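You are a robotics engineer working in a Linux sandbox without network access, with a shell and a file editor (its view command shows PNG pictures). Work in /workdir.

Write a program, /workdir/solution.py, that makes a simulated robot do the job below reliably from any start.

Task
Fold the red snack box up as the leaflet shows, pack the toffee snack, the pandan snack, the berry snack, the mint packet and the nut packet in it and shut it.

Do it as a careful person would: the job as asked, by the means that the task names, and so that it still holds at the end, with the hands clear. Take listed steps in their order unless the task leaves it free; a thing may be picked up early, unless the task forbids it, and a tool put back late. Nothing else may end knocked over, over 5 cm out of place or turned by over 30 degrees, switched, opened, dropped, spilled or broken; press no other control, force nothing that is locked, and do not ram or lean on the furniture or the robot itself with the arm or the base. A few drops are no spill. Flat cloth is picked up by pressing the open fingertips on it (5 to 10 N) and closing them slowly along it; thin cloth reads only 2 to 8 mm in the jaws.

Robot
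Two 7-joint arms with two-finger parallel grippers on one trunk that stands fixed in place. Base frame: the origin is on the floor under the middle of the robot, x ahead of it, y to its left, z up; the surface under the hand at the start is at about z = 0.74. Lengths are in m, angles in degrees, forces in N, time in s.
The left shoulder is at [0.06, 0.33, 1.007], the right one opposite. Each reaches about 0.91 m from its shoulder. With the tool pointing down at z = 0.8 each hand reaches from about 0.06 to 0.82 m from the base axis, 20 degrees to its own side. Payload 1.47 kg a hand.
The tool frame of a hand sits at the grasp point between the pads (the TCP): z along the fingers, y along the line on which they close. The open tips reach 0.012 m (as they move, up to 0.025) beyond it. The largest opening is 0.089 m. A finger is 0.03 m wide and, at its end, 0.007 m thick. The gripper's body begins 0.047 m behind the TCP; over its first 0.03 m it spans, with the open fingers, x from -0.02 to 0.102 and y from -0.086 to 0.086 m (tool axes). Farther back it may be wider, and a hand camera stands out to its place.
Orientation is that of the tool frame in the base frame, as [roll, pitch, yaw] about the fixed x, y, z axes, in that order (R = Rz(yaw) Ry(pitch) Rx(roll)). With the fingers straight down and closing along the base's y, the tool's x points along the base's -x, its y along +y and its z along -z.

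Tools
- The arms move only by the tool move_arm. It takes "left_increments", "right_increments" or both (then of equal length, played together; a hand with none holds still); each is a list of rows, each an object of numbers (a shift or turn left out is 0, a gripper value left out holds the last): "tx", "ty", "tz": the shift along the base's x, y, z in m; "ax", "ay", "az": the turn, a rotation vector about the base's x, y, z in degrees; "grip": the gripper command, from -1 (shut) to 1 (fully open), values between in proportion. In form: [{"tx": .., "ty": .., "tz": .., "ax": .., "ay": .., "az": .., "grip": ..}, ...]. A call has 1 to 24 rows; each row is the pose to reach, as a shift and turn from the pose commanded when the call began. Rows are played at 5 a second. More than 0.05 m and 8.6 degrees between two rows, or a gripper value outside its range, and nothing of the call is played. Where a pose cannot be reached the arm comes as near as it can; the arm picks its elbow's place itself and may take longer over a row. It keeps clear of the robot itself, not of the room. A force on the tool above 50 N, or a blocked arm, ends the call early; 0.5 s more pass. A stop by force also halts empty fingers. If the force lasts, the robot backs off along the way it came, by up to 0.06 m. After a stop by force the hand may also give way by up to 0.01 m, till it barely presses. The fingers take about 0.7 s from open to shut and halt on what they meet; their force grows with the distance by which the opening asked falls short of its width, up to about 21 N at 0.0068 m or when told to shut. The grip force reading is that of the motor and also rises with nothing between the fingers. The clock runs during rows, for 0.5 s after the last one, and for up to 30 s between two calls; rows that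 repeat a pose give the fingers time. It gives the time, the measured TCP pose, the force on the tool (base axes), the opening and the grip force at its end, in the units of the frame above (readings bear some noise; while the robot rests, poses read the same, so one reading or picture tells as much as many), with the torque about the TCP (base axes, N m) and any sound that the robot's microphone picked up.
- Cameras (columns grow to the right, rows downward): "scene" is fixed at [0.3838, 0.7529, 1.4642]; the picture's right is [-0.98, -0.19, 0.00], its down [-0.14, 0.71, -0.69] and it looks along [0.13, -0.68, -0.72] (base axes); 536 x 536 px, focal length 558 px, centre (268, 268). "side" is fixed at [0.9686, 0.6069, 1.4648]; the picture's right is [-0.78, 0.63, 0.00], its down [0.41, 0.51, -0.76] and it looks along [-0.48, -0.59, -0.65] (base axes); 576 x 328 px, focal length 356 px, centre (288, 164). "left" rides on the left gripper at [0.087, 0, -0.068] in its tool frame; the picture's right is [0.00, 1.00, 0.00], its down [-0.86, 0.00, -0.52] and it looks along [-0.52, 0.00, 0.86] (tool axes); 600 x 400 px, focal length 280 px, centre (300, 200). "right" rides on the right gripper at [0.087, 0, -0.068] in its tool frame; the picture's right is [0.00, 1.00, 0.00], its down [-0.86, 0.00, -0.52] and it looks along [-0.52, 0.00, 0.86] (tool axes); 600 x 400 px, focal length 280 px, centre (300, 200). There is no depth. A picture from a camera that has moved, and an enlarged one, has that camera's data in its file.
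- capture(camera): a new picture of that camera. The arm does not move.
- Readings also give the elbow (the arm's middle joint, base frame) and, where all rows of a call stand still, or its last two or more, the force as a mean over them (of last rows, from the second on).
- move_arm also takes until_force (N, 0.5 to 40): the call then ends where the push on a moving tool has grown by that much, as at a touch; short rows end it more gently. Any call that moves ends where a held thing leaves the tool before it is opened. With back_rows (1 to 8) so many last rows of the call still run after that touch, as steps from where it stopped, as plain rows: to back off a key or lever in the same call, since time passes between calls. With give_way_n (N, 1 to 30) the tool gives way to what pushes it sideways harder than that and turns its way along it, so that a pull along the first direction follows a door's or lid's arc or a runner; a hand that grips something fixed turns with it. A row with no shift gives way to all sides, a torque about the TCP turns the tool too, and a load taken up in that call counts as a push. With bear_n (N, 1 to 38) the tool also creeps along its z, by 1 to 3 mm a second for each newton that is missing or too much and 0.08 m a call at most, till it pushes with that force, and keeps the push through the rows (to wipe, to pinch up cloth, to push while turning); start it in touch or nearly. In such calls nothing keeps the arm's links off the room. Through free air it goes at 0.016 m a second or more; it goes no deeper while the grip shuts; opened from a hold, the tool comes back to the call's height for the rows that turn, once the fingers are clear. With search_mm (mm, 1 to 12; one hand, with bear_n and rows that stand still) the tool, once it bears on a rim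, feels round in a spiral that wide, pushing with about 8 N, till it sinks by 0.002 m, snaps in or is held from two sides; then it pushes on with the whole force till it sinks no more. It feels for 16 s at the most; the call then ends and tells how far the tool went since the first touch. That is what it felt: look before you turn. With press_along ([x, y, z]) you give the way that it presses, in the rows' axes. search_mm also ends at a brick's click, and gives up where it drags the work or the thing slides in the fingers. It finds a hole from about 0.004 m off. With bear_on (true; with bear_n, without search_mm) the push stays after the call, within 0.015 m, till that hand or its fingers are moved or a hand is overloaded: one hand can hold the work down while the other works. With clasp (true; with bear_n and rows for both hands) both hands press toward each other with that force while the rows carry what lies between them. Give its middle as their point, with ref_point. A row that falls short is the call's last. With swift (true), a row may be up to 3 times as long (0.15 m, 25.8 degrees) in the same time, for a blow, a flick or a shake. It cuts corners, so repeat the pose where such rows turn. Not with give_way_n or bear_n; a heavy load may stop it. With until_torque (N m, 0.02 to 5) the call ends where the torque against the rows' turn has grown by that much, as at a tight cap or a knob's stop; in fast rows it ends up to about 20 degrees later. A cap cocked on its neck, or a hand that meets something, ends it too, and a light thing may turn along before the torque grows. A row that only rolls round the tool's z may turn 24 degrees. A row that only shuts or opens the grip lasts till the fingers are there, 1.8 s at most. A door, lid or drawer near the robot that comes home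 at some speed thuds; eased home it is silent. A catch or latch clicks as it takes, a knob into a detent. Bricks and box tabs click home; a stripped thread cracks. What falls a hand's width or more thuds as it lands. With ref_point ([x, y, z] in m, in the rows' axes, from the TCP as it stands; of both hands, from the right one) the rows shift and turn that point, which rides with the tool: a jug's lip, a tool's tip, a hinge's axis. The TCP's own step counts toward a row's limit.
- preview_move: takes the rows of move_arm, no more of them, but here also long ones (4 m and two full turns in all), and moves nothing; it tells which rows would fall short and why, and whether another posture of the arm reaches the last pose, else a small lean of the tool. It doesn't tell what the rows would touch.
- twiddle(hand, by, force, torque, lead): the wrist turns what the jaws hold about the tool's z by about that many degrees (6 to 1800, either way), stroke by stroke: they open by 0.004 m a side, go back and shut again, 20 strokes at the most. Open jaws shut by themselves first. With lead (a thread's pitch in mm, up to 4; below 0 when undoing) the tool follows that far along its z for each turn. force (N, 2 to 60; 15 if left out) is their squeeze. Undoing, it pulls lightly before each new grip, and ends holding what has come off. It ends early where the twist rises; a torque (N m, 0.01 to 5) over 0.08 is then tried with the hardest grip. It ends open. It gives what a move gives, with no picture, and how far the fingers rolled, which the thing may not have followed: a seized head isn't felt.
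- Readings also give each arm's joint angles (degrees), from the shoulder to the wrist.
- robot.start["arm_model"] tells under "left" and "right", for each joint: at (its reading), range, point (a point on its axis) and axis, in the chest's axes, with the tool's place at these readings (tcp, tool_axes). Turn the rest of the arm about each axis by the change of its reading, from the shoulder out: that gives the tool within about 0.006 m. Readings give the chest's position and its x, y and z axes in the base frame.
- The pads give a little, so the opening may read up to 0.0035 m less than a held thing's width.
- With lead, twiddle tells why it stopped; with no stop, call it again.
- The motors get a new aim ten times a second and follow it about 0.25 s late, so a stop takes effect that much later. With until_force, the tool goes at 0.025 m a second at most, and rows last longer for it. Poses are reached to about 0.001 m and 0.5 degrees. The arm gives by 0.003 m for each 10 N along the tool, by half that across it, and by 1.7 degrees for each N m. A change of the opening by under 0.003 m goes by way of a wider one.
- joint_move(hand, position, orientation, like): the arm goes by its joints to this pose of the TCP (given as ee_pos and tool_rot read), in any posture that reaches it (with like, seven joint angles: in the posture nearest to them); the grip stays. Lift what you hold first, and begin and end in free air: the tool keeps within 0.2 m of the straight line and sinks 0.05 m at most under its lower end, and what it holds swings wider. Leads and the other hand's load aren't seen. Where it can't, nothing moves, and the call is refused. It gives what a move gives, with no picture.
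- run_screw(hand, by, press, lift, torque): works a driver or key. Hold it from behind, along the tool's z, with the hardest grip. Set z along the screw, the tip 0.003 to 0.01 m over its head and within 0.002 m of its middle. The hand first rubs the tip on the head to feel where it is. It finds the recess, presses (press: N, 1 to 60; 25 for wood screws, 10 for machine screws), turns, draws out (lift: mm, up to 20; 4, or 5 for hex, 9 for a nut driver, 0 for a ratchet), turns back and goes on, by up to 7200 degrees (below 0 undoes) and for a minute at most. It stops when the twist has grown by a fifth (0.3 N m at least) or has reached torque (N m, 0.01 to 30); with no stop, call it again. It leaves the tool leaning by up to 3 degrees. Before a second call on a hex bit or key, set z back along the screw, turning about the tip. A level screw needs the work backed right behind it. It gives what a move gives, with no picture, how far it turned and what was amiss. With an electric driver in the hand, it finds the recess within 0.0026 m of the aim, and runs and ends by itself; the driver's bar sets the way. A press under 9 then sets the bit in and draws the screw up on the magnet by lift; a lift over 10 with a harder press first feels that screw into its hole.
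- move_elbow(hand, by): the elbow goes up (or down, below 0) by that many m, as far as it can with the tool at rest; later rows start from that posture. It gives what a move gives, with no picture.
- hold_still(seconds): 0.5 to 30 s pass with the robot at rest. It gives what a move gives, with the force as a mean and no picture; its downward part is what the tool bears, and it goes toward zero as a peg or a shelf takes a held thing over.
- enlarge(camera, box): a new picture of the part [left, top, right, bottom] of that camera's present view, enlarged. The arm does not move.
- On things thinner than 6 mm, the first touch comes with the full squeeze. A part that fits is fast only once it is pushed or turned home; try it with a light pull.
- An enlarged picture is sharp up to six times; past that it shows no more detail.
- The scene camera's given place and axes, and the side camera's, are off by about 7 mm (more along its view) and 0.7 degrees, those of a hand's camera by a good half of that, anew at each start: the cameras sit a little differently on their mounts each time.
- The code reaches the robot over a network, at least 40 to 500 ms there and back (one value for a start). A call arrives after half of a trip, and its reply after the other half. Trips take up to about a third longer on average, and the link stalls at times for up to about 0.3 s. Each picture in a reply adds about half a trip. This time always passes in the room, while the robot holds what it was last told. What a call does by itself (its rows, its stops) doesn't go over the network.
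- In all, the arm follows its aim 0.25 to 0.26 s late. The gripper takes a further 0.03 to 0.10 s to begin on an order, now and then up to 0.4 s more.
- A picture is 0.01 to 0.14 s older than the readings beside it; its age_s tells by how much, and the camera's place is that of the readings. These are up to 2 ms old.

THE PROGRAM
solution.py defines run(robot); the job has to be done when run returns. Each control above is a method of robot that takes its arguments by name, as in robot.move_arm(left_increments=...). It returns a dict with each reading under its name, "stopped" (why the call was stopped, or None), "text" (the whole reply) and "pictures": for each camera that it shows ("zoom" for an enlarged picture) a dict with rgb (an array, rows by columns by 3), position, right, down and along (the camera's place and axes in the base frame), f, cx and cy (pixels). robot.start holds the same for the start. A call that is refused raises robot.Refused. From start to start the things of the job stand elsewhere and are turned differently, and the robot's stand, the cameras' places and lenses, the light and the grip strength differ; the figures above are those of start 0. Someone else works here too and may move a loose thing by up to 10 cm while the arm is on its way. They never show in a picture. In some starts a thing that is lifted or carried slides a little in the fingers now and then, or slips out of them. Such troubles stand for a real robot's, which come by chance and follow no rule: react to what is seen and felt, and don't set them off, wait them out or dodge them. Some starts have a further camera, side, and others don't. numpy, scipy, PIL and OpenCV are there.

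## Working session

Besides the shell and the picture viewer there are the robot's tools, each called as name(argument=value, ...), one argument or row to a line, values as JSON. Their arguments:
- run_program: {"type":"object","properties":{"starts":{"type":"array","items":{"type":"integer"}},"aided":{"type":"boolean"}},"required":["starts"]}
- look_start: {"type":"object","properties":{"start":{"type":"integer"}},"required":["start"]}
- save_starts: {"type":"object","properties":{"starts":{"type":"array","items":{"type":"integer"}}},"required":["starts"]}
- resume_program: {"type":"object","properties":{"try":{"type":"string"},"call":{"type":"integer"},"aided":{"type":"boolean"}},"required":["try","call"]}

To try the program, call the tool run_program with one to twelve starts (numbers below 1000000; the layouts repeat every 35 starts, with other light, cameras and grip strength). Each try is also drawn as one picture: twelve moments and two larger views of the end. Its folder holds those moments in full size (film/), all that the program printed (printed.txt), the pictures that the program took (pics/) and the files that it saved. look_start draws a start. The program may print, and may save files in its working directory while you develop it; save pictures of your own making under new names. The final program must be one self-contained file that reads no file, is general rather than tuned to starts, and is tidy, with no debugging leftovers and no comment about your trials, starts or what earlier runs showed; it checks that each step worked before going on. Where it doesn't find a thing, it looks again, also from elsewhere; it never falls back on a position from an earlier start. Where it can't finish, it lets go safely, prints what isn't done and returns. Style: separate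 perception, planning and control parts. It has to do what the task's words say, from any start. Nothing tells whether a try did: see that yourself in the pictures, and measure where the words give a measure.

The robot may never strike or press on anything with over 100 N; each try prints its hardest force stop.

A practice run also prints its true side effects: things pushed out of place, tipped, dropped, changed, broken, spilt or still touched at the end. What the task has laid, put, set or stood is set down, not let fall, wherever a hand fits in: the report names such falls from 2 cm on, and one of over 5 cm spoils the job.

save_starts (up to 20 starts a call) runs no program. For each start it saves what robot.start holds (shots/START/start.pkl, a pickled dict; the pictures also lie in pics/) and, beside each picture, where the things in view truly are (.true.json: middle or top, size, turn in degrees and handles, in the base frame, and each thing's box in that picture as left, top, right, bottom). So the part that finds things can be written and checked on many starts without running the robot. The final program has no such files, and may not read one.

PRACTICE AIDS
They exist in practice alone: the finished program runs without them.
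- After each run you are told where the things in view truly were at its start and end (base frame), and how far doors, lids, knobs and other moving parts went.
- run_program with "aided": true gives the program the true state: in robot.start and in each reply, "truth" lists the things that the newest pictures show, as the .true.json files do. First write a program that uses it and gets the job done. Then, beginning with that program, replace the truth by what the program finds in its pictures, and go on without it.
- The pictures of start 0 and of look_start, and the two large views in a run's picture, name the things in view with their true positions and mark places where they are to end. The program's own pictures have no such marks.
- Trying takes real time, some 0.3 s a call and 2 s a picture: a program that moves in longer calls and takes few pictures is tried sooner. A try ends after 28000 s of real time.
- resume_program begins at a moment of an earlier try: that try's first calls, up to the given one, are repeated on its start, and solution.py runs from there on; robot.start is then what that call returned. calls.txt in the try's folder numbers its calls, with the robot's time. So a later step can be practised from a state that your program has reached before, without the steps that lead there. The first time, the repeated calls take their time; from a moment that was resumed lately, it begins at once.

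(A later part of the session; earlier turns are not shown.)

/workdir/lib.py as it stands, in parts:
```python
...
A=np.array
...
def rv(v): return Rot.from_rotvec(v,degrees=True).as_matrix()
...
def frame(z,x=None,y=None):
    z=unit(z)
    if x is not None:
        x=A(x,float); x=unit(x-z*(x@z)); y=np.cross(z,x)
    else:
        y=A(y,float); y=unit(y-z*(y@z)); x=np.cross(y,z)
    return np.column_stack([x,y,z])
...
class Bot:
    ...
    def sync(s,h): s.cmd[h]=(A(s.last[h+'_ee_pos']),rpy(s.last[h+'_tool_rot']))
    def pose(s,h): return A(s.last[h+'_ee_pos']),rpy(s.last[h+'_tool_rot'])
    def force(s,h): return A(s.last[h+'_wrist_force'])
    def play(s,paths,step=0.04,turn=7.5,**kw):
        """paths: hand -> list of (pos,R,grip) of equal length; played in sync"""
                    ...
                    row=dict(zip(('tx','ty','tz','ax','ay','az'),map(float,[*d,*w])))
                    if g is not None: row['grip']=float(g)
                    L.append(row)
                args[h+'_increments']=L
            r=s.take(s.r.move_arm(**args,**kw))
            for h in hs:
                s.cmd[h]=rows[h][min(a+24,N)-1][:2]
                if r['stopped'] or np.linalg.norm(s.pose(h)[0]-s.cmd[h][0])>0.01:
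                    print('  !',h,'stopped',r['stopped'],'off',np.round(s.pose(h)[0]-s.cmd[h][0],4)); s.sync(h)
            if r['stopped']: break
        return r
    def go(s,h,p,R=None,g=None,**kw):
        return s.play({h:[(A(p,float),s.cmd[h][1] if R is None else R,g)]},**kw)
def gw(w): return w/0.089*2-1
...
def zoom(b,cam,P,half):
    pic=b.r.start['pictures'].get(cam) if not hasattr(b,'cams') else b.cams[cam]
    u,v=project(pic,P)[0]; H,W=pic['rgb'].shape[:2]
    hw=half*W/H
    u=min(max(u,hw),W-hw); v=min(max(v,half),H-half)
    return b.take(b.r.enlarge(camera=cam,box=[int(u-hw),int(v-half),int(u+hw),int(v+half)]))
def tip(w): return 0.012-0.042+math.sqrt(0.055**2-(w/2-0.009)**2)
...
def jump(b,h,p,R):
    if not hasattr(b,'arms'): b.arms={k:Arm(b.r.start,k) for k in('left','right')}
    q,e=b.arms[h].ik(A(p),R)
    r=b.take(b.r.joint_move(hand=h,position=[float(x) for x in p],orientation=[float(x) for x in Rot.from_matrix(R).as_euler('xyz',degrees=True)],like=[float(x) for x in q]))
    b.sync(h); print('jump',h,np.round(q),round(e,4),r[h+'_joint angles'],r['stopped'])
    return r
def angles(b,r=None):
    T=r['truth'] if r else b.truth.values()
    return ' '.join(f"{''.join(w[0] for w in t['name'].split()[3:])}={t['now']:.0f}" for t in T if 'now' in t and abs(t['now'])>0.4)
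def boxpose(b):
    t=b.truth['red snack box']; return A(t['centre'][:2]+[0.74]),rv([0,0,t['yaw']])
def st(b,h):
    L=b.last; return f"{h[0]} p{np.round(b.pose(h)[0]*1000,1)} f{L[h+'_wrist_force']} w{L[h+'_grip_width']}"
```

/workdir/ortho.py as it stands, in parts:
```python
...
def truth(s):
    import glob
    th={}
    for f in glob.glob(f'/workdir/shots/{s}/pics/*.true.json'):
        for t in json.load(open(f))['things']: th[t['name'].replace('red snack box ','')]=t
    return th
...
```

```bash
cd /workdir; sed -i "s/print('  !',h,'stopped',r\['stopped'\],'off'/print('  !',h,str(r['stopped'])[:70],'off'/" lib.py; cat > solution.py <<'E'
import sys; sys.path.insert(0,'/workdir')
from lib import *
def run(robot):
    b=Bot(robot); c,B=boxpose(b)
    W=lambda x,y,z: c+B@A([x,y,z])
    RL=B@rv([-20,0,0])@frame([0,0,-1],x=[0,1,0]); RR=B@frame([0,0,-1],x=[0,-1,0])
    T=lambda p,R: p-R[:,2]*0.0243
    b.play({h:[(*b.cmd[h],-1)] for h in('left','right')})
    jump(b,'left',T(W(0,0.09,0.15),RL),RL); jump(b,'right',T(W(-0.16,-0.03,0.15),RR),RR)
    b.play({'left':[(T(W(0,0.07,0.011),RL),RL,-1)],'right':[(T(W(-0.16,-0.03,0.02),RR),RR,-1)]})
    r=b.play({'left':[(*b.cmd['left'],None)]*5},bear_n=15,bear_on=True,press_along=[0,0,-1]); print(st(b,'left'), r['text'].split('\n')[-4:])
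    r=b.go('right',T(W(-0.155,-0.03,0.0008),RR),step=0.005); print(st(b,'right'))
    p=b.cmd['right'][0]; ax=[float(v) for v in B[:,0]]
    r=b.play({'right':[(p,RR,None)]*8},bear_n=5,press_along=ax); print(st(b,'right'),st(b,'left'), r['text'].split('\n')[-4:])
    b.sync('right'); p=b.pose('right')[0]; print((p-c)@B)
    for ths in ((0,3,6,9,12),(15,18,21,24),(27,30,33,36,39,42,45)):
        r=b.play({'right':[(p+B@A([0.053*(1-np.cos(t)),0,0.053*np.sin(t)]),RR,None) for t in np.radians(ths)]},bear_n=5,press_along=ax)
        r2=zoom(b,'scene',W(-0.1,0,0),60)
        print(ths[-1],np.round((b.pose('right')[0]-c)@B*1000,1),b.force('right'),b.force('left'),angles(b,r2))
    b.sync('right')
    for th,z in ((60,0.03),(75,0.03),(90,0.03),(110,0.03)):
        t=np.radians(th)
        r=b.go('right',T(W(-0.0915-0.0065-0.0015+(-0.053*np.cos(t) if th<90 else z*np.tan(t-np.pi/2)),-0.03,z),RR),step=0.004)
        r2=zoom(b,'scene',W(-0.1,0,0),60)
        print(th,np.round((b.pose('right')[0]-c)@B*1000,1),b.force('right'),b.force('left'),angles(b,r2))
    b.go('right',b.cmd['right'][0]+B@A([-0.07,0,0]))
    for i in range(3):
        r2=zoom(b,'scene',W(-0.1,0,0),60); print(angles(b,r2)); robot.hold_still(seconds=10)
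E
```

```text
(no output)
```

run_program(
  starts=[3],
  aided=true,
)

```text
start 3: the program ran to its end; ended at 71 s after 28 calls; force stops 0; side effects: snack box is still touched; snack box back is still touched; picture: runs/007_start3/film.png
truly, at the start (base frame, m): red snack box middle [0.57, -0.011, 0.741], turned 8.0 degrees; toffee snack middle [0.435, -0.213, 0.749], turned -6.0 degrees; red snack box inside top [0.57, -0.009, 0.743], turned 8.0 degrees; pandan snack middle [0.514, -0.358, 0.749], turned -91.0 degrees; berry snack middle [0.667, -0.256, 0.749], turned 157.0 degrees; mint packet middle [0.499, 0.465, 0.749], turned 154.0 degrees; nut packet middle [0.58, 0.44, 0.75], turned 95.0 degrees; red snack box left front ear middle [0.469, -0.134, 0.741], turned to -0.0 degrees (shut 90.0, open 0.0); red snack box left lid wing middle [0.432, 0.186, 0.741], turned to 0.0 degrees (shut 90.0, open 0.0); red snack box left back ear middle [0.437, 0.079, 0.741], turned to 0.0 degrees (shut 90.0, open 0.0); red snack box left side middle [0.453, -0.028, 0.741], turned to 0.0 degrees (shut 90.0, open 0.0); red snack box wall top middle [0.59, -0.147, 0.741], turned to -0.0 degrees (shut 90.0, open 0.0); red snack box inner wall middle [0.595, -0.176, 0.741], turned to -0.0 degrees (shut 90.0, open 0.0); red snack box front wall middle [0.586, -0.118, 0.741], turned to -0.0 degrees (shut 90.0, open 0.0); red snack box lid middle [0.539, 0.198, 0.741], turned to 0.0 degrees (shut 90.0, open 0.0); red snack box back wall middle [0.554, 0.097, 0.741], turned to -0.0 degrees (shut 90.0, open 0.0)
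truly, at the end (base frame, m): red snack box middle [0.572, -0.011, 0.741], turned 8.0 degrees; toffee snack middle [0.435, -0.213, 0.749], turned -6.0 degrees; red snack box inside top [0.572, -0.01, 0.743], turned 8.0 degrees; pandan snack middle [0.514, -0.358, 0.749], turned -91.0 degrees; berry snack middle [0.667, -0.256, 0.749], turned 157.0 degrees; mint packet middle [0.499, 0.465, 0.749], turned 154.0 degrees; nut packet middle [0.58, 0.44, 0.75], turned 95.0 degrees; red snack box back wall middle [0.556, 0.096, 0.741], turned to 0.1 degrees (shut 90.0, open 0.0); red snack box left side middle [0.455, -0.029, 0.742], turned to 0.1 degrees (shut 90.0, open 0.0); red snack box left front ear middle [0.471, -0.135, 0.742], turned to 0.0 degrees (shut 90.0, open 0.0); red snack box right back ear middle [0.673, 0.112, 0.742], turned to 0.1 degrees (shut 90.0, open 0.0); red snack box left back ear middle [0.439, 0.078, 0.742], turned to 0.1 degrees (shut 90.0, open 0.0); red snack box lid middle [0.541, 0.198, 0.742], turned to -0.0 degrees (shut 90.0, open 0.0); red snack box right side middle [0.689, 0.006, 0.742], turned to 0.1 degrees (shut 90.0, open 0.0); red snack box right lid wing middle [0.647, 0.217, 0.742], turned to 0.0 degrees (shut 90.0, open 0.0); red snack box left lid wing middle [0.434, 0.185, 0.742], turned to -0.0 degrees (shut 90.0, open 0.0)
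truly, parts that move: red snack box left front ear turns from 90 (shut) to 0 (open) degrees: -0 at the start, -0 to -0 on the way, 0 at the end; red snack box left lid wing turns from 90 (shut) to 0 (open) degrees: 0 at the start, 0 to 0 on the way, -0 at the end; red snack box left back ear turns from 90 (shut) to 0 (open) degrees: 0 at the start, 0 to 0.1 on the way, 0.1 at the end; red snack box left side turns from 90 (shut) to 0 (open) degrees: 0 at the start, 0 to 0.1 on the way, 0.1 at the end; red snack box wall top turns from 90 (shut) to 0 (open) degrees: -0 at the start, -0 to -0 on the way, -0 at the end; red snack box inner wall turns from 90 (shut) to 0 (open) degrees: -0 at the start, -0 to -0 on the way, -0 at the end; red snack box front wall turns from 90 (shut) to 0 (open) degrees: -0 at the start, -0 to -0 on the way, -0 at the end; red snack box lid turns from 90 (shut) to 0 (open) degrees: 0 at the start, -0.1 to 0 on the way, -0 at the end
jump left [ 21.  13.  -0. 114.  25.  46. 103.] 0.0 [21.8, 12.9, -1.1, 113.7, 24.9, 46.3, 102.7] None
jump right [ 37.  -1.   0. 127.  -0.  54. 119.] 0.0 [49.3, -1.2, -12.3, 127.5, -0.4, 53.6, 119.2] None
l p[561.4  64.8 770.2] f[-5.5, 1.3, 14.4] w0.0001 ['right_elbow: [0.1465, -0.2495, 1.2793]', "left joints allow a turn about the tool's z of: [330.0, -90.0]", 'chest position: [-0.0003, 0.0001, 1.007]', 'chest axes: [[1.0, 0.0, 0.0004], [0.0, 1.0, 0.0], [-0.0004, 0.0, 1.0]]']
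r p[420.4 -62.6 765.1] f[0.4, 0.2, 0.1] w0.0
  ! right None off [0.0103 0.0024 0.002 ]
r p[431.  -59.9 767.1] f[-2.8, 0.0, 4.0] w0.0 l p[561.6  64.8 770.2] f[-4.2, 0.0, 14.3] w0.0001 ['right_elbow: [0.1671, -0.234, 1.2681]', "right joints allow a turn about the tool's z of: [100.0, -330.0]", 'chest position: [-0.0004, 0.0001, 1.007]', 'chest axes: [[1.0, 0.0, 0.0005], [0.0, 1.0, 0.0], [-0.0005, 0.0, 1.0]]']
[-0.14445283 -0.02907905  0.0271    ]
12 [-136.1  -30.    35.6] [0.7 0.  0.1] [-4.8  1.  14. ] 
  ! right None off [ 0.0157  0.001  -0.0023]
24 [-124.2  -30.3   46.4] [0.2 0.7 0.4] [-3.8  0.4 14.7] 
  ! right None off [0.0142 0.0029 0.0001]
45 [-114.4  -28.1   64.7] [0.2 0.3 0.5] [-3.4  1.4 13.3] 
60 [-126.1  -30.5   54.5] [ 0.3 -0.1  0. ] [-3.9  1.1 13.9] 
75 [-112.9  -30.5   55.3] [-0.5  0.1  0.1] [-4.   1.5 14.4] 
90 [-99.4 -30.7  55. ] [ 0.4 -0.7  0. ] [-4.9  1.1 13.7] 
110 [-88.3 -29.9  54.8] [-0.6  0.1 -0.2] [-2.5  1.3 13.7]
```

```bash
cd /workdir; cat >> lib.py <<'E'
def still(b,h,n=3,**kw): return b.play({h:[(*b.cmd[h],None)]*n},**kw)
def creep(b,h,p,R=None,n=3,**kw):
    R=b.cmd[h][1] if R is None else R
    return b.play({h:[(A(p),R,None)]*n},**kw)
E
sed -i "s/; print('jump'.*//" lib.py
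cat > solution.py <<'E'
import sys; sys.path.insert(0,'/workdir')
from lib import *
def run(robot):
    b=Bot(robot); c,B=boxpose(b)
    W=lambda x,y,z: c+B@A([x,y,z])
    RL=B@rv([-20,0,0])@frame([0,0,-1],x=[0,1,0]); RR=B@frame([0,0,-1],x=[0,-1,0])
    T=lambda p,R: p-R[:,2]*0.0243
    b.play({h:[(*b.cmd[h],-1)] for h in('left','right')})
    jump(b,'left',T(W(0,0.09,0.15),RL),RL); jump(b,'right',T(W(-0.16,-0.03,0.15),RR),RR)
    b.play({'left':[(T(W(0,0.06,0.011),RL),RL,-1)],'right':[(T(W(-0.16,-0.03,0.02),RR),RR,-1)]})
    r=still(b,'left',5,bear_n=20,bear_on=True,press_along=[0,0,-1])
    out=[]
    def rep(tag,R,loc):
        p,Rm=b.pose('right'); q=(p+Rm@A(loc)-c)@B*1000
        out.append(f"{tag} {q[0]:.1f},{q[2]:.1f} f{(b.force('right')@B)[0]:.1f},{b.force('right')[2]:.1f} {angles(b)}")
    for name,R,w,loc in (('outer',RR,0,[0,-0.0065,0.0243]),('pad',B@rv([0,-5,0])@frame([0,0,-1],x=[0,-1,0]),0.06,[0,0.03,tip(0.06)]),('narrow',B@frame([0,0,-1],x=[-1,0,0]),0,[-0.015,0,0.0243])):
        P=lambda x,z: W(x,-0.03,z)-R@A(loc)
        b.go('right',P(-0.150,0.03),R,gw(w)); b.go('right',P(-0.150,0.003),R)
        for z in (0.001,0,-0.001):
            creep(b,'right',P(-0.150,z)); rep(name+' z',R,loc)
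        for x in (-0.146,-0.144,-0.142,-0.140):
            creep(b,'right',P(x,-0.0003)); rep(' x',R,loc)
        zoom(b,'scene',W(-0.145,-0.03,0.01),35)
        for z in (0.002,0.005,0.01):
            creep(b,'right',P(-0.140,z),step=0.002); rep(' up',R,loc)
        zoom(b,'scene',W(-0.145,-0.03,0.01),35)
        b.go('right',P(-0.165,0.01)); b.go('right',P(-0.165,0.03)); out.append(str(b.truth['red snack box']['centre']))
    print(' | '.join(out))
E
```

```text
(no output)
```

run_program(
  starts=[3],
  aided=true,
)

```text
start 3: the program ran to its end; ended at 80 s after 53 calls; force stops 0; side effects: snack box is still touched; picture: runs/008_start3/film.png
truly, at the start (base frame, m): red snack box middle [0.57, -0.011, 0.741], turned 8.0 degrees; toffee snack middle [0.435, -0.213, 0.749], turned -6.0 degrees; red snack box inside top [0.57, -0.009, 0.743], turned 8.0 degrees; pandan snack middle [0.514, -0.358, 0.749], turned -91.0 degrees; berry snack middle [0.667, -0.256, 0.749], turned 157.0 degrees; mint packet middle [0.499, 0.465, 0.749], turned 154.0 degrees; nut packet middle [0.58, 0.44, 0.75], turned 95.0 degrees; red snack box left front ear middle [0.469, -0.134, 0.741], turned to -0.0 degrees (shut 90.0, open 0.0); red snack box left lid wing middle [0.432, 0.186, 0.741], turned to 0.0 degrees (shut 90.0, open 0.0); red snack box left back ear middle [0.437, 0.079, 0.741], turned to 0.0 degrees (shut 90.0, open 0.0); red snack box left side middle [0.453, -0.028, 0.741], turned to 0.0 degrees (shut 90.0, open 0.0); red snack box wall top middle [0.59, -0.147, 0.741], turned to -0.0 degrees (shut 90.0, open 0.0); red snack box inner wall middle [0.595, -0.176, 0.741], turned to -0.0 degrees (shut 90.0, open 0.0); red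 snack box front wall middle [0.586, -0.118, 0.741], turned to -0.0 degrees (shut 90.0, open 0.0); red snack box lid middle [0.539, 0.198, 0.741], turned to 0.0 degrees (shut 90.0, open 0.0); red snack box back wall middle [0.554, 0.097, 0.741], turned to -0.0 degrees (shut 90.0, open 0.0)
truly, at the end (base frame, m): red snack box middle [0.574, -0.012, 0.741], turned 9.0 degrees; toffee snack middle [0.435, -0.213, 0.749], turned -6.0 degrees; red snack box inside top [0.574, -0.01, 0.743], turned 9.0 degrees; pandan snack middle [0.514, -0.358, 0.749], turned -91.0 degrees; berry snack middle [0.667, -0.256, 0.749], turned 157.0 degrees; mint packet middle [0.499, 0.465, 0.749], turned 154.0 degrees; nut packet middle [0.58, 0.44, 0.75], turned 95.0 degrees; red snack box back wall middle [0.558, 0.095, 0.741], turned to 0.1 degrees (shut 90.0, open 0.0); red snack box left side middle [0.458, -0.03, 0.742], turned to 0.9 degrees (shut 90.0, open 0.0); red snack box left front ear middle [0.474, -0.136, 0.742], turned to -0.0 degrees (shut 90.0, open 0.0); red snack box right back ear middle [0.675, 0.112, 0.742], turned to 0.1 degrees (shut 90.0, open 0.0); red snack box left back ear middle [0.441, 0.076, 0.742], turned to 0.1 degrees (shut 90.0, open 0.0); red snack box right side middle [0.691, 0.006, 0.742], turned to 0.1 degrees (shut 90.0, open 0.0); red snack box lid middle [0.542, 0.197, 0.742], turned to -0.1 degrees (shut 90.0, open 0.0); red snack box front wall middle [0.591, -0.119, 0.742], turned to -0.0 degrees (shut 90.0, open 0.0); red snack box right lid wing middle [0.648, 0.216, 0.742], turned to -0.0 degrees (shut 90.0, open 0.0)
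truly, parts that move: red snack box left front ear turns from 90 (shut) to 0 (open) degrees: -0 at the start, -0 to -0 on the way, -0 at the end; red snack box left lid wing turns from 90 (shut) to 0 (open) degrees: 0 at the start, 0 to 0 on the way, 0 at the end; red snack box left back ear turns from 90 (shut) to 0 (open) degrees: 0 at the start, 0 to 0.1 on the way, 0.1 at the end; red snack box left side turns from 90 (shut) to 0 (open) degrees: 0 at the start, 0 to 3.9 on the way, 0.9 at the end; red snack box wall top turns from 90 (shut) to 0 (open) degrees: -0 at the start, -0 to -0 on the way, -0 at the end; red snack box inner wall turns from 90 (shut) to 0 (open) degrees: -0 at the start, -0 to -0 on the way, -0 at the end; red snack box front wall turns from 90 (shut) to 0 (open) degrees: -0 at the start, -0 to -0 on the way, -0 at the end; red snack box lid turns from 90 (shut) to 0 (open) degrees: 0 at the start, -0.1 to 0 on the way, -0.1 at the end
outer z -150.5,1.8 f-0.4,0.0  | outer z -150.7,0.8 f0.3,0.4  | outer z -150.7,0.1 f-0.6,2.8  |  x -146.7,0.0 f0.3,0.3  |  x -144.9,0.0 f-1.1,1.4  |  x -142.2,-0.1 f-1.7,2.7  |  x -141.0,-0.1 f-2.5,1.1  |  up -140.8,1.9 f-1.5,-0.2 ls=2 |  up -140.2,5.2 f-0.5,-0.4 ls=1 |  up -140.0,10.4 f-0.5,-0.5 ls=1 | [0.573, -0.012, 0.741] | pad z -150.1,0.8 f0.9,1.2 ls=1 | pad z -150.2,0.6 f1.1,1.9 ls=1 | pad z -150.4,0.5 f-0.6,3.5 ls=1 |  x -147.0,0.5 f-1.1,3.3 ls=1 |  x -144.2,0.6 f-0.5,3.3 ls=1 |  x -141.7,0.5 f-1.1,3.9 ls=1 |  x -140.5,0.2 f-2.5,3.6 ls=1 |  up -140.3,1.7 f-1.9,-1.2 ls=2 |  up -139.0,5.6 f-0.5,-0.1 ls=1 |  up -138.7,10.6 f0.2,0.1 ls=1 | [0.574, -0.012, 0.741] | narrow z -150.8,2.1 f-0.7,-0.6 ls=1 | narrow z -150.0,1.1 f0.2,0.3 ls=1 | narrow z -149.6,-0.1 f0.1,0.7 ls=1 |  x -145.5,0.5 f0.0,0.0 ls=1 |  x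 -143.6,0.4 f0.1,0.4 ls=1 |  x -141.2,0.1 f0.0,0.2 ls=1 |  x -140.2,0.8 f-3.5,-0.1 ls=1 |  up -140.1,2.1 f-2.8,-0.3 ls=2 |  up -139.6,5.2 f-1.9,-0.2 ls=4 |  up -139.2,9.9 f-0.6,0.0 ls=1 | [0.574, -0.012, 0.741]
```

```bash
cd /workdir; cat > solution.py <<'E'
import sys; sys.path.insert(0,'/workdir')
from lib import *
def run(robot):
    b=Bot(robot); c,B=boxpose(b)
    W=lambda x,y,z: c+B@A([x,y,z])
    RL=B@frame([0,0,-1],x=[1,0,0]); RR=B@frame([0,0,-1],x=[0,-1,0])
    T=lambda p,R: p-R[:,2]*0.0243
    b.play({'left':[(*b.cmd['left'],1)],'right':[(*b.cmd['right'],-1)]})
    jump(b,'left',T(W(0.06,0.02,0.15),RL),RL); jump(b,'right',T(W(-0.16,-0.0,0.15),RR),RR)
    b.play({'left':[(W(0.06,0.02,0.017),RL,1)],'right':[(T(W(-0.16,-0.0,0.02),RR),RR,-1)]})
    r=still(b,'left',5,bear_n=25,bear_on=True,press_along=[0,0,-1])
    out=[st(b,'left')]
    def rep(tag,R,loc):
        p,Rm=b.pose('right'); q=(p+Rm@A(loc)-c)@B*1000
        out.append(f"{tag} {q[0]:.1f},{q[2]:.1f} f{(b.force('right')@B)[0]:.1f},{b.force('right')[2]:.1f} {angles(b)}")
    R=RR; loc=[0,-0.0065,0.0243]
    P=lambda x,z: W(x,0,z)-R@A(loc)
    b.go('right',P(-0.150,0.003),R)
    creep(b,'right',P(-0.150,-0.001)); rep(' z',R,loc)
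    for x in (-0.146,-0.144,-0.143,-0.142,-0.141):
        creep(b,'right',P(x,-0.001)); rep(' x',R,loc)
    arc=lambda th,d: P(-0.0915-(0.053-d)*np.cos(np.radians(th)),(0.053-d)*np.sin(np.radians(th))-0.001)
    for ths in ((3,6,9,12),(15,18,21,24),(28,32,36,40,45)):
        b.play({'right':[(arc(t,0.0035),R,None) for t in ths]}); zoom(b,'scene',W(-0.13,0,0.01),45); rep(' up',R,loc)
    for x,z in ((-0.115,0.03),(-0.105,0.03),(-0.093,0.03),(-0.083,0.03)):
        creep(b,'right',P(x,z),n=6,step=0.004); zoom(b,'scene',W(-0.13,0,0.01),45); rep(' in',R,loc)
    b.go('right',P(-0.17,0.03))
    for i in range(3):
        r2=zoom(b,'scene',W(-0.13,0,0),45); out.append(angles(b,r2)); robot.hold_still(seconds=10)
    print(' | '.join(out))
E
```

```text
(no output)
```

run_program(
  starts=[3],
  aided=true,
)

```text
start 3: the program ran to its end; ended at 78 s after 33 calls; force stops 0; side effects: snack box is still touched; picture: runs/009_start3/film.png
truly, at the start (base frame, m): red snack box middle [0.57, -0.011, 0.741], turned 8.0 degrees; toffee snack middle [0.435, -0.213, 0.749], turned -6.0 degrees; red snack box inside top [0.57, -0.009, 0.743], turned 8.0 degrees; pandan snack middle [0.514, -0.358, 0.749], turned -91.0 degrees; berry snack middle [0.667, -0.256, 0.749], turned 157.0 degrees; mint packet middle [0.499, 0.465, 0.749], turned 154.0 degrees; nut packet middle [0.58, 0.44, 0.75], turned 95.0 degrees; red snack box left front ear middle [0.469, -0.134, 0.741], turned to -0.0 degrees (shut 90.0, open 0.0); red snack box left lid wing middle [0.432, 0.186, 0.741], turned to 0.0 degrees (shut 90.0, open 0.0); red snack box left back ear middle [0.437, 0.079, 0.741], turned to 0.0 degrees (shut 90.0, open 0.0); red snack box left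 side middle [0.453, -0.028, 0.741], turned to 0.0 degrees (shut 90.0, open 0.0); red snack box wall top middle [0.59, -0.147, 0.741], turned to -0.0 degrees (shut 90.0, open 0.0); red snack box inner wall middle [0.595, -0.176, 0.741], turned to -0.0 degrees (shut 90.0, open 0.0); red snack box front wall middle [0.586, -0.118, 0.741], turned to -0.0 degrees (shut 90.0, open 0.0); red snack box lid middle [0.539, 0.198, 0.741], turned to 0.0 degrees (shut 90.0, open 0.0); red snack box back wall middle [0.554, 0.097, 0.741], turned to -0.0 degrees (shut 90.0, open 0.0)
truly, at the end (base frame, m): red snack box middle [0.574, -0.012, 0.741], turned 9.0 degrees; toffee snack middle [0.435, -0.213, 0.749], turned -6.0 degrees; red snack box inside top [0.574, -0.011, 0.743], turned 9.0 degrees; pandan snack middle [0.514, -0.358, 0.749], turned -91.0 degrees; berry snack middle [0.667, -0.256, 0.749], turned 157.0 degrees; mint packet middle [0.499, 0.465, 0.749], turned 154.0 degrees; nut packet middle [0.58, 0.44, 0.75], turned 95.0 degrees; red snack box right side middle [0.691, 0.005, 0.742], turned to 0.1 degrees (shut 90.0, open 0.0); red snack box left side middle [0.457, -0.03, 0.742], turned to 0.8 degrees (shut 90.0, open 0.0); red snack box right back ear middle [0.674, 0.112, 0.742], turned to 0.1 degrees (shut 90.0, open 0.0); red snack box back wall middle [0.558, 0.095, 0.741], turned to 0.1 degrees (shut 90.0, open 0.0); red snack box left back ear middle [0.441, 0.076, 0.742], turned to 0.0 degrees (shut 90.0, open 0.0); red snack box left front ear middle [0.473, -0.136, 0.742], turned to -0.0 degrees (shut 90.0, open 0.0); red snack box right front ear middle [0.706, -0.101, 0.742], turned to -0.0 degrees (shut 90.0, open 0.0); red snack box front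 wall middle [0.59, -0.119, 0.742], turned to 0.0 degrees (shut 90.0, open 0.0); red snack box wall top middle [0.594, -0.149, 0.742], turned to -0.0 degrees (shut 90.0, open 0.0)
truly, parts that move: red snack box left front ear turns from 90 (shut) to 0 (open) degrees: -0 at the start, -0 to -0 on the way, -0 at the end; red snack box left lid wing turns from 90 (shut) to 0 (open) degrees: 0 at the start, 0 to 0 on the way, 0 at the end; red snack box left back ear turns from 90 (shut) to 0 (open) degrees: 0 at the start, 0 to 0 on the way, 0 at the end; red snack box left side turns from 90 (shut) to 0 (open) degrees: 0 at the start, 0 to 0.8 on the way, 0.8 at the end; red snack box wall top turns from 90 (shut) to 0 (open) degrees: -0 at the start, -0 to -0 on the way, -0 at the end; red snack box inner wall turns from 90 (shut) to 0 (open) degrees: -0 at the start, -0 to -0 on the way, -0 at the end; red snack box front wall turns from 90 (shut) to 0 (open) degrees: -0 at the start, -0 to -0 on the way, 0 at the end; red snack box lid turns from 90 (shut) to 0 (open) degrees: 0 at the start, 0 to 0 on the way, 0 at the end
l p[631.   14.1 754.6] f[-9.7, 3.4, 24.7] w0.0899 |  z -149.5,0.1 f0.2,1.6  |  x -145.5,0.3 f0.7,0.1  |  x -143.8,0.2 f-0.3,0.7  |  x -143.8,0.2 f-1.0,1.3  |  x -143.7,0.2 f-1.3,2.0  |  x -142.2,0.2 f-3.2,2.2  |  up -139.3,9.4 f0.5,-0.2 ls=1 |  up -137.3,21.1 f0.2,0.2 ls=1 |  up -126.1,35.1 f-0.3,-0.7 ls=1 |  in -114.9,32.0 f0.5,0.9 ls=1 |  in -104.9,31.4 f-0.4,0.1 ls=1 |  in -92.5,30.7 f0.0,0.3 ls=1 |  in -82.8,30.6 f-0.2,0.6 ls=1 | ls=1 | ls=1 | ls=1
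```

```bash
cd /workdir; cat > solution.py <<'E'
import sys; sys.path.insert(0,'/workdir')
from lib import *
def run(robot):
    b=Bot(robot); c,B=boxpose(b)
    W=lambda x,y,z: c+B@A([x,y,z])
    RL=B@frame([0,0,-1],x=[1,0,0]); RR=B@frame([0,0,-1],x=[0,-1,0])
    T=lambda p,R: p-R[:,2]*0.0243
    b.play({'left':[(*b.cmd['left'],1)],'right':[(*b.cmd['right'],-1)]})
    jump(b,'left',T(W(0.06,0.02,0.15),RL),RL); jump(b,'right',T(W(-0.16,-0.0,0.15),RR),RR)
    b.play({'left':[(W(0.06,0.02,0.017),RL,1)],'right':[(T(W(-0.16,-0.0,0.02),RR),RR,-1)]})
    r=creep(b,'left',W(0.056,0.022,0.009))
    out=[st(b,'left')]
    def rep(tag,R,loc):
        p,Rm=b.pose('right'); q=(p+Rm@A(loc)-c)@B*1000
        out.append(f"{tag} {q[0]:.1f},{q[2]:.1f} f{(b.force('right')@B)[0]:.1f},{b.force('right')[2]:.1f} {angles(b)}")
    R=RR; loc=[0,-0.0065,0.0243]
    P=lambda x,z: W(x,0,z)-R@A(loc)
    b.go('right',P(-0.150,0.003),R)
    creep(b,'right',P(-0.150,-0.001)); rep(' z',R,loc)
    for x in np.arange(-0.145,-0.13,0.001):
        creep(b,'right',P(x,-0.001)); rep(f' x{x*1000:.0f}',R,loc)
        if (b.force('right')@B)[0]<-8: break
    zoom(b,'scene',W(-0.13,0,0.01),45); out.append(str(b.truth['red snack box']['centre'])+st(b,'left'))
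    arc=lambda th,d: P(x+0.053*(1-np.cos(np.radians(th))),(0.053-d)*np.sin(np.radians(th))-0.001)
    for ths in ((3,6),(9,12),(15,18,21,24),(28,32,36,40,45)):
        b.play({'right':[(arc(t,0.003),R,None) for t in ths]}); zoom(b,'scene',W(-0.13,0,0.01),45); rep(' up',R,loc)
    for x,z in ((-0.115,0.03),(-0.105,0.03),(-0.093,0.03),(-0.083,0.03)):
        creep(b,'right',P(x,z),n=6,step=0.004); zoom(b,'scene',W(-0.13,0,0.01),45); rep(' in',R,loc)
    b.go('right',P(-0.17,0.03))
    for i in range(3):
        r2=zoom(b,'scene',W(-0.13,0,0),45); out.append(angles(b,r2)); robot.hold_still(seconds=10)
    print(' | '.join(out))
E
```

```text
(no output)
```

run_program(
  starts=[3],
  aided=true,
)

```text
start 3: the program ran to its end; ended at 84 s after 39 calls; force stops 0; side effects: snack box is still touched; picture: runs/010_start3/film.png
truly, at the start (base frame, m): red snack box middle [0.57, -0.011, 0.741], turned 8.0 degrees; toffee snack middle [0.435, -0.213, 0.749], turned -6.0 degrees; red snack box inside top [0.57, -0.009, 0.743], turned 8.0 degrees; pandan snack middle [0.514, -0.358, 0.749], turned -91.0 degrees; berry snack middle [0.667, -0.256, 0.749], turned 157.0 degrees; mint packet middle [0.499, 0.465, 0.749], turned 154.0 degrees; nut packet middle [0.58, 0.44, 0.75], turned 95.0 degrees; red snack box left front ear middle [0.469, -0.134, 0.741], turned to -0.0 degrees (shut 90.0, open 0.0); red snack box left lid wing middle [0.432, 0.186, 0.741], turned to 0.0 degrees (shut 90.0, open 0.0); red snack box left back ear middle [0.437, 0.079, 0.741], turned to 0.0 degrees (shut 90.0, open 0.0); red snack box left side middle [0.453, -0.028, 0.741], turned to 0.0 degrees (shut 90.0, open 0.0); red snack box wall top middle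 [0.59, -0.147, 0.741], turned to -0.0 degrees (shut 90.0, open 0.0); red snack box inner wall middle [0.595, -0.176, 0.741], turned to -0.0 degrees (shut 90.0, open 0.0); red snack box front wall middle [0.586, -0.118, 0.741], turned to -0.0 degrees (shut 90.0, open 0.0); red snack box lid middle [0.539, 0.198, 0.741], turned to 0.0 degrees (shut 90.0, open 0.0); red snack box back wall middle [0.554, 0.097, 0.741], turned to -0.0 degrees (shut 90.0, open 0.0)
truly, at the end (base frame, m): red snack box middle [0.579, -0.009, 0.741], turned 9.0 degrees; toffee snack middle [0.435, -0.213, 0.749], turned -6.0 degrees; red snack box inside top [0.579, -0.008, 0.743], turned 9.0 degrees; pandan snack middle [0.514, -0.358, 0.749], turned -91.0 degrees; berry snack middle [0.667, -0.256, 0.749], turned 157.0 degrees; mint packet middle [0.499, 0.465, 0.749], turned 154.0 degrees; nut packet middle [0.58, 0.44, 0.75], turned 95.0 degrees; red snack box right side middle [0.696, 0.01, 0.742], turned to 1.0 degrees (shut 90.0, open 0.0); red snack box left side middle [0.463, -0.029, 0.742], turned to 0.8 degrees (shut 90.0, open 0.0); red snack box back wall middle [0.561, 0.097, 0.741], turned to 0.0 degrees (shut 90.0, open 0.0); red snack box right back ear middle [0.678, 0.116, 0.742], turned to 0.1 degrees (shut 90.0, open 0.0); red snack box left back ear middle [0.445, 0.077, 0.742], turned to 0.3 degrees (shut 90.0, open 0.0); red snack box front wall middle [0.597, -0.116, 0.742], turned to -0.0 degrees (shut 90.0, open 0.0); red snack box left front ear middle [0.48, -0.135, 0.742], turned to -0.0 degrees (shut 90.0, open 0.0); red snack box right front ear middle [0.713, -0.096, 0.742], turned to -0.0 degrees (shut 90.0, open 0.0); red snack box wall top middle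 [0.602, -0.146, 0.742], turned to 0.0 degrees (shut 90.0, open 0.0)
truly, parts that move: red snack box left front ear turns from 90 (shut) to 0 (open) degrees: -0 at the start, -0 to -0 on the way, -0 at the end; red snack box left lid wing turns from 90 (shut) to 0 (open) degrees: 0 at the start, 0 to 0 on the way, 0 at the end; red snack box left back ear turns from 90 (shut) to 0 (open) degrees: 0 at the start, 0 to 0.4 on the way, 0.3 at the end; red snack box left side turns from 90 (shut) to 0 (open) degrees: 0 at the start, 0 to 9 on the way, 0.8 at the end; red snack box wall top turns from 90 (shut) to 0 (open) degrees: -0 at the start, -0 to -0 on the way, 0 at the end; red snack box inner wall turns from 90 (shut) to 0 (open) degrees: -0 at the start, -0 to -0 on the way, -0 at the end; red snack box front wall turns from 90 (shut) to 0 (open) degrees: -0 at the start, -0 to -0 on the way, -0 at the end; red snack box lid turns from 90 (shut) to 0 (open) degrees: 0 at the start, 0 to 0 on the way, 0 at the end
l p[626.4  17.3 755.1] f[0.6, -0.4, 5.8] w0.0895 |  z -149.4,0.1 f-0.8,2.4  |  x-145 -147.0,0.1 f-2.7,4.1  |  x-144 -146.0,-0.0 f-2.0,4.3  |  x-143 -144.6,0.2 f-2.1,3.9  |  x-142 -144.3,0.2 f-4.0,5.0  |  x-141 -144.2,-0.1 f-7.1,6.0  |  x-140 -143.8,-0.1 f-6.9,5.4  |  x-139 -143.8,-0.2 f-7.7,5.9  |  x-138 -142.4,0.1 f-8.1,6.1  | [0.571, -0.01, 0.741]l p[626.8  17.8 755.1] f[2.6, 0.3, 5.2] w0.0895 |  up -140.7,1.8 f-6.0,-0.5 ls=2 |  up -140.5,6.0 f-4.4,-1.6 ls=6 |  up -138.3,15.0 f-6.3,-1.3 ls=9 bw=0 rs=2 |  up -121.9,33.8 f-0.3,-0.6 ls=1 rs=1 |  in -115.8,28.7 f0.3,-0.4 ls=1 rs=1 |  in -105.1,28.9 f0.0,0.5 ls=1 rs=1 |  in -92.6,30.1 f1.0,0.3 ls=1 rs=1 |  in -82.8,29.8 f0.2,0.4 ls=1 rs=1 | rs=1 ls=1 | rs=1 ls=1 | rs=1 ls=1
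```

```bash
cd /workdir; cat > solution.py <<'E'
import sys; sys.path.insert(0,'/workdir')
from lib import *
def run(robot):
    b=Bot(robot); c,B=boxpose(b)
    W=lambda x,y,z: c+B@A([x,y,z])
    RL=B@rv([0,15,0])@frame([0,0,-1],x=[1,0,0]); RR=B@frame([0,0,-1],x=[0,-1,0])
    T=lambda p,R,l=0.0243: p-R[:,2]*l
    b.play({'left':[(*b.cmd['left'],1)],'right':[(*b.cmd['right'],-1)]})
    jump(b,'left',T(W(0.02,0.02,0.15),RL),RL); jump(b,'right',T(W(-0.16,-0.0,0.15),RR),RR)
    b.play({'left':[(T(W(0.02,0.01,0.009),RL,0.012),RL,1)],'right':[(T(W(-0.16,-0.0,0.02),RR),RR,-1)]})
    r=still(b,'left',5,bear_n=20,bear_on=True,press_along=[-0.3,0,-1])
    zoom(b,'scene',W(-0.13,0,0.01),45); out=[st(b,'left'),str(b.truth['red snack box']['centre'])]; c,B=boxpose(b)
    def rep(tag,R,loc):
        p,Rm=b.pose('right'); q=(p+Rm@A(loc)-c)@B*1000
        out.append(f"{tag} {q[0]:.1f},{q[2]:.1f} f{(b.force('right')@B)[0]:.1f},{b.force('right')[2]:.1f} {angles(b)}")
    R=RR; loc=[0,-0.0065,0.0243]
    def P(x,z,lean=0):
        Rl=B@rv([0,-lean,0])@B.T@RR
        return W(x,0,z)-Rl@A(loc),Rl,None
    b.play({'right':[P(-0.150,0.003)]})
    b.play({'right':[P(-0.150,-0.0005)]*3}); rep(' z',R,loc)
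    for x in np.arange(-0.144,-0.13,0.001):
        b.play({'right':[P(x,-0.0005)]*3})
        if (b.force('right')@B)[0]<-8: break
    rep(f' x{x*1000:.0f}',R,loc)
    zoom(b,'scene',W(-0.13,0,0.01),45); out.append(str(b.truth['red snack box']['centre'])+st(b,'left'))
    arc=lambda th,d: P(x+0.053*(1-np.cos(np.radians(th))),(0.053-d)*np.sin(np.radians(th))-0.0005,min(th,25))
    for ths in ((3,6),(9,12),(15,18,21,24),(28,32,36,40,45)):
        b.play({'right':[arc(t,0.003) for t in ths+ths[-1:]*2]}); zoom(b,'scene',W(-0.13,0,0.01),45); rep(' up',R,loc)
    for x,z in ((-0.115,0.035),(-0.105,0.035),(-0.093,0.035),(-0.083,0.035),(-0.073,0.033)):
        b.play({'right':[P(x,z,25)]*6},step=0.004); zoom(b,'scene',W(-0.13,0,0.01),45); rep(' in',R,loc)
    b.play({'right':[P(-0.17,0.035,25)]},step=0.01)
    for i in range(3):
        r2=zoom(b,'scene',W(-0.13,0,0),45); out.append(angles(b,r2)); robot.hold_still(seconds=10)
    print(' | '.join(out))
E
```

```text
(no output)
```

run_program(
  starts=[3],
  aided=true,
)

```text
start 3: the program ran to its end; ended at 86 s after 39 calls; force stops 0; side effects: snack box is still touched; picture: runs/011_start3/film.png
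truly, at the start (base frame, m): red snack box middle [0.57, -0.011, 0.741], turned 8.0 degrees; toffee snack middle [0.435, -0.213, 0.749], turned -6.0 degrees; red snack box inside top [0.57, -0.009, 0.743], turned 8.0 degrees; pandan snack middle [0.514, -0.358, 0.749], turned -91.0 degrees; berry snack middle [0.667, -0.256, 0.749], turned 157.0 degrees; mint packet middle [0.499, 0.465, 0.749], turned 154.0 degrees; nut packet middle [0.58, 0.44, 0.75], turned 95.0 degrees; red snack box left front ear middle [0.469, -0.134, 0.741], turned to -0.0 degrees (shut 90.0, open 0.0); red snack box left lid wing middle [0.432, 0.186, 0.741], turned to 0.0 degrees (shut 90.0, open 0.0); red snack box left back ear middle [0.437, 0.079, 0.741], turned to 0.0 degrees (shut 90.0, open 0.0); red snack box left side middle [0.453, -0.028, 0.741], turned to 0.0 degrees (shut 90.0, open 0.0); red snack box wall top middle [0.59, -0.147, 0.741], turned to -0.0 degrees (shut 90.0, open 0.0); red snack box inner wall middle [0.595, -0.176, 0.741], turned to -0.0 degrees (shut 90.0, open 0.0); red snack box front wall middle [0.586, -0.118, 0.741], turned to -0.0 degrees (shut 90.0, open 0.0); red snack box lid middle [0.539, 0.198, 0.741], turned to 0.0 degrees (shut 90.0, open 0.0); red snack box back wall middle [0.554, 0.097, 0.741], turned to -0.0 degrees (shut 90.0, open 0.0)
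truly, at the end (base frame, m): red snack box middle [0.571, -0.011, 0.741], turned 9.0 degrees; toffee snack middle [0.435, -0.213, 0.749], turned -6.0 degrees; red snack box inside top [0.571, -0.01, 0.743], turned 9.0 degrees; pandan snack middle [0.514, -0.358, 0.749], turned -91.0 degrees; berry snack middle [0.667, -0.256, 0.749], turned 157.0 degrees; mint packet middle [0.499, 0.465, 0.749], turned 154.0 degrees; nut packet middle [0.58, 0.44, 0.75], turned 95.0 degrees; red snack box left side middle [0.454, -0.029, 0.742], turned to 0.2 degrees (shut 90.0, open 0.0); red snack box right side middle [0.688, 0.006, 0.742], turned to 0.1 degrees (shut 90.0, open 0.0); red snack box back wall middle [0.555, 0.096, 0.741], turned to 0.1 degrees (shut 90.0, open 0.0); red snack box front wall middle [0.587, -0.118, 0.742], turned to -0.0 degrees (shut 90.0, open 0.0); red snack box left back ear middle [0.438, 0.078, 0.742], turned to 0.0 degrees (shut 90.0, open 0.0); red snack box right back ear middle [0.672, 0.112, 0.742], turned to 0.1 degrees (shut 90.0, open 0.0); red snack box left front ear middle [0.47, -0.135, 0.742], turned to -0.0 degrees (shut 90.0, open 0.0); red snack box wall top middle [0.592, -0.148, 0.742], turned to -0.0 degrees (shut 90.0, open 0.0); red snack box right front ear middle [0.704, -0.1, 0.742], turned to -0.0 degrees (shut 90.0, open 0.0)
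truly, parts that move: red snack box left front ear turns from 90 (shut) to 0 (open) degrees: -0 at the start, -0 to -0 on the way, -0 at the end; red snack box left lid wing turns from 90 (shut) to 0 (open) degrees: 0 at the start, 0 to 0 on the way, 0 at the end; red snack box left back ear turns from 90 (shut) to 0 (open) degrees: 0 at the start, 0 to 0 on the way, 0 at the end; red snack box left side turns from 90 (shut) to 0 (open) degrees: 0 at the start, 0 to 3.4 on the way, 0.2 at the end; red snack box wall top turns from 90 (shut) to 0 (open) degrees: -0 at the start, -0 to -0 on the way, -0 at the end; red snack box inner wall turns from 90 (shut) to 0 (open) degrees: -0 at the start, -0 to -0 on the way, -0 at the end; red snack box front wall turns from 90 (shut) to 0 (open) degrees: -0 at the start, -0 to -0 on the way, -0 at the end; red snack box lid turns from 90 (shut) to 0 (open) degrees: 0 at the start, 0 to 0 on the way, 0 at the end
l p[592.7   1.1 757.9] f[-4.2, 4.7, 22.1] w0.0892 | [0.57, -0.011, 0.741] |  z -150.1,0.1 f-0.4,0.7  |  x-140 -143.5,0.1 f-8.5,3.4  | [0.57, -0.011, 0.741]l p[593.    0.8 757.9] f[-2.7, 3.8, 20.7] w0.0892 |  up -142.3,3.1 f-5.4,-0.5 ls=3 |  up -139.1,10.4 f-0.2,0.0  |  up -135.8,21.2 f-0.7,1.3  |  up -124.6,35.8 f0.1,0.5  |  in -115.2,35.9 f0.0,-0.4  |  in -104.7,34.7 f-0.3,-0.1  |  in -93.4,34.7 f0.2,0.5  |  in -83.7,34.3 f0.1,0.1  |  in -73.8,33.0 f0.1,1.0  |  |  |
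```

```bash
cd /workdir; cat > solution.py <<'E'
import sys; sys.path.insert(0,'/workdir')
from lib import *
def run(robot):
    b=Bot(robot); c,B=boxpose(b)
    W=lambda x,y,z: c+B@A([x,y,z])
    RL=B@rv([0,15,0])@frame([0,0,-1],x=[1,0,0]); RR=B@frame([0,0,-1],x=[0,-1,0])
    T=lambda p,R,l=0.0243: p-R[:,2]*l
    b.play({'left':[(*b.cmd['left'],1)],'right':[(*b.cmd['right'],-1)]})
    jump(b,'left',T(W(0.02,0.02,0.15),RL),RL); jump(b,'right',T(W(-0.16,-0.0,0.15),RR),RR)
    b.play({'left':[(T(W(0.02,0.01,0.009),RL,0.012),RL,1)],'right':[(T(W(-0.16,-0.0,0.02),RR),RR,-1)]})
    r=still(b,'left',5,bear_n=25,bear_on=True,press_along=[-0.3,0,-1])
    zoom(b,'scene',W(-0.13,0,0.01),45); out=[]; c,B=boxpose(b)
    def rep(tag,loc):
        p,Rm=b.pose('right'); q=(p+Rm@A(loc)-c)@B*1000
        out.append(f"{tag} {q[0]:.1f},{q[2]:.1f} f{(b.force('right')@B)[0]:.1f},{b.force('right')[2]:.1f} {angles(b)}")
    ey=frame([0,0,-1],x=[0,-1,0])
    for name,R,w,loc,F in (('outer',B@ey,0,[0,-0.0065,0.0243],8),('outer-5',B@rv([0,5,0])@ey,0,[0,-0.0065,0.0243],8),('pad',B@rv([0,-4,0])@ey,0.06,[0,0.03,tip(0.06)],8),
          ('narrow',B@frame([0,0,-1],x=[-1,0,0]),0,[-0.015,0,0.0243],8),('outer',B@ey,0,[0,-0.0065,0.0243],13)):
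        P=lambda x,z: (W(x,0,z)-R@A(loc),R,gw(w))
        b.play({'right':[P(-0.150,0.03),P(-0.150,0.003)]})
        b.play({'right':[P(-0.150,-0.001)]*3}); out.append('\n'+name)
        for x in np.arange(-0.143,-0.13,0.001):
            b.play({'right':[P(x,-0.001)]*3})
            if (b.force('right')@B)[0]<-F: break
        rep(f'x{x*1000:.0f}',loc)
        arc=lambda th: P(x+0.053*(1-np.cos(np.radians(th))),0.053*np.sin(np.radians(th))-0.001)
        for ths in ((3,6),(9,12),(15,18,21)):
            b.play({'right':[arc(t) for t in ths+ths[-1:]*2]}); rep('',loc)
            if ths[0]==9: zoom(b,'scene',W(-0.14,0,0.01),45)
        b.play({'right':[P(-0.16,0.02),P(-0.16,0.03)]}); out.append(angles(b))
    print('|'.join(out))
E
```

```text
(no output)
```

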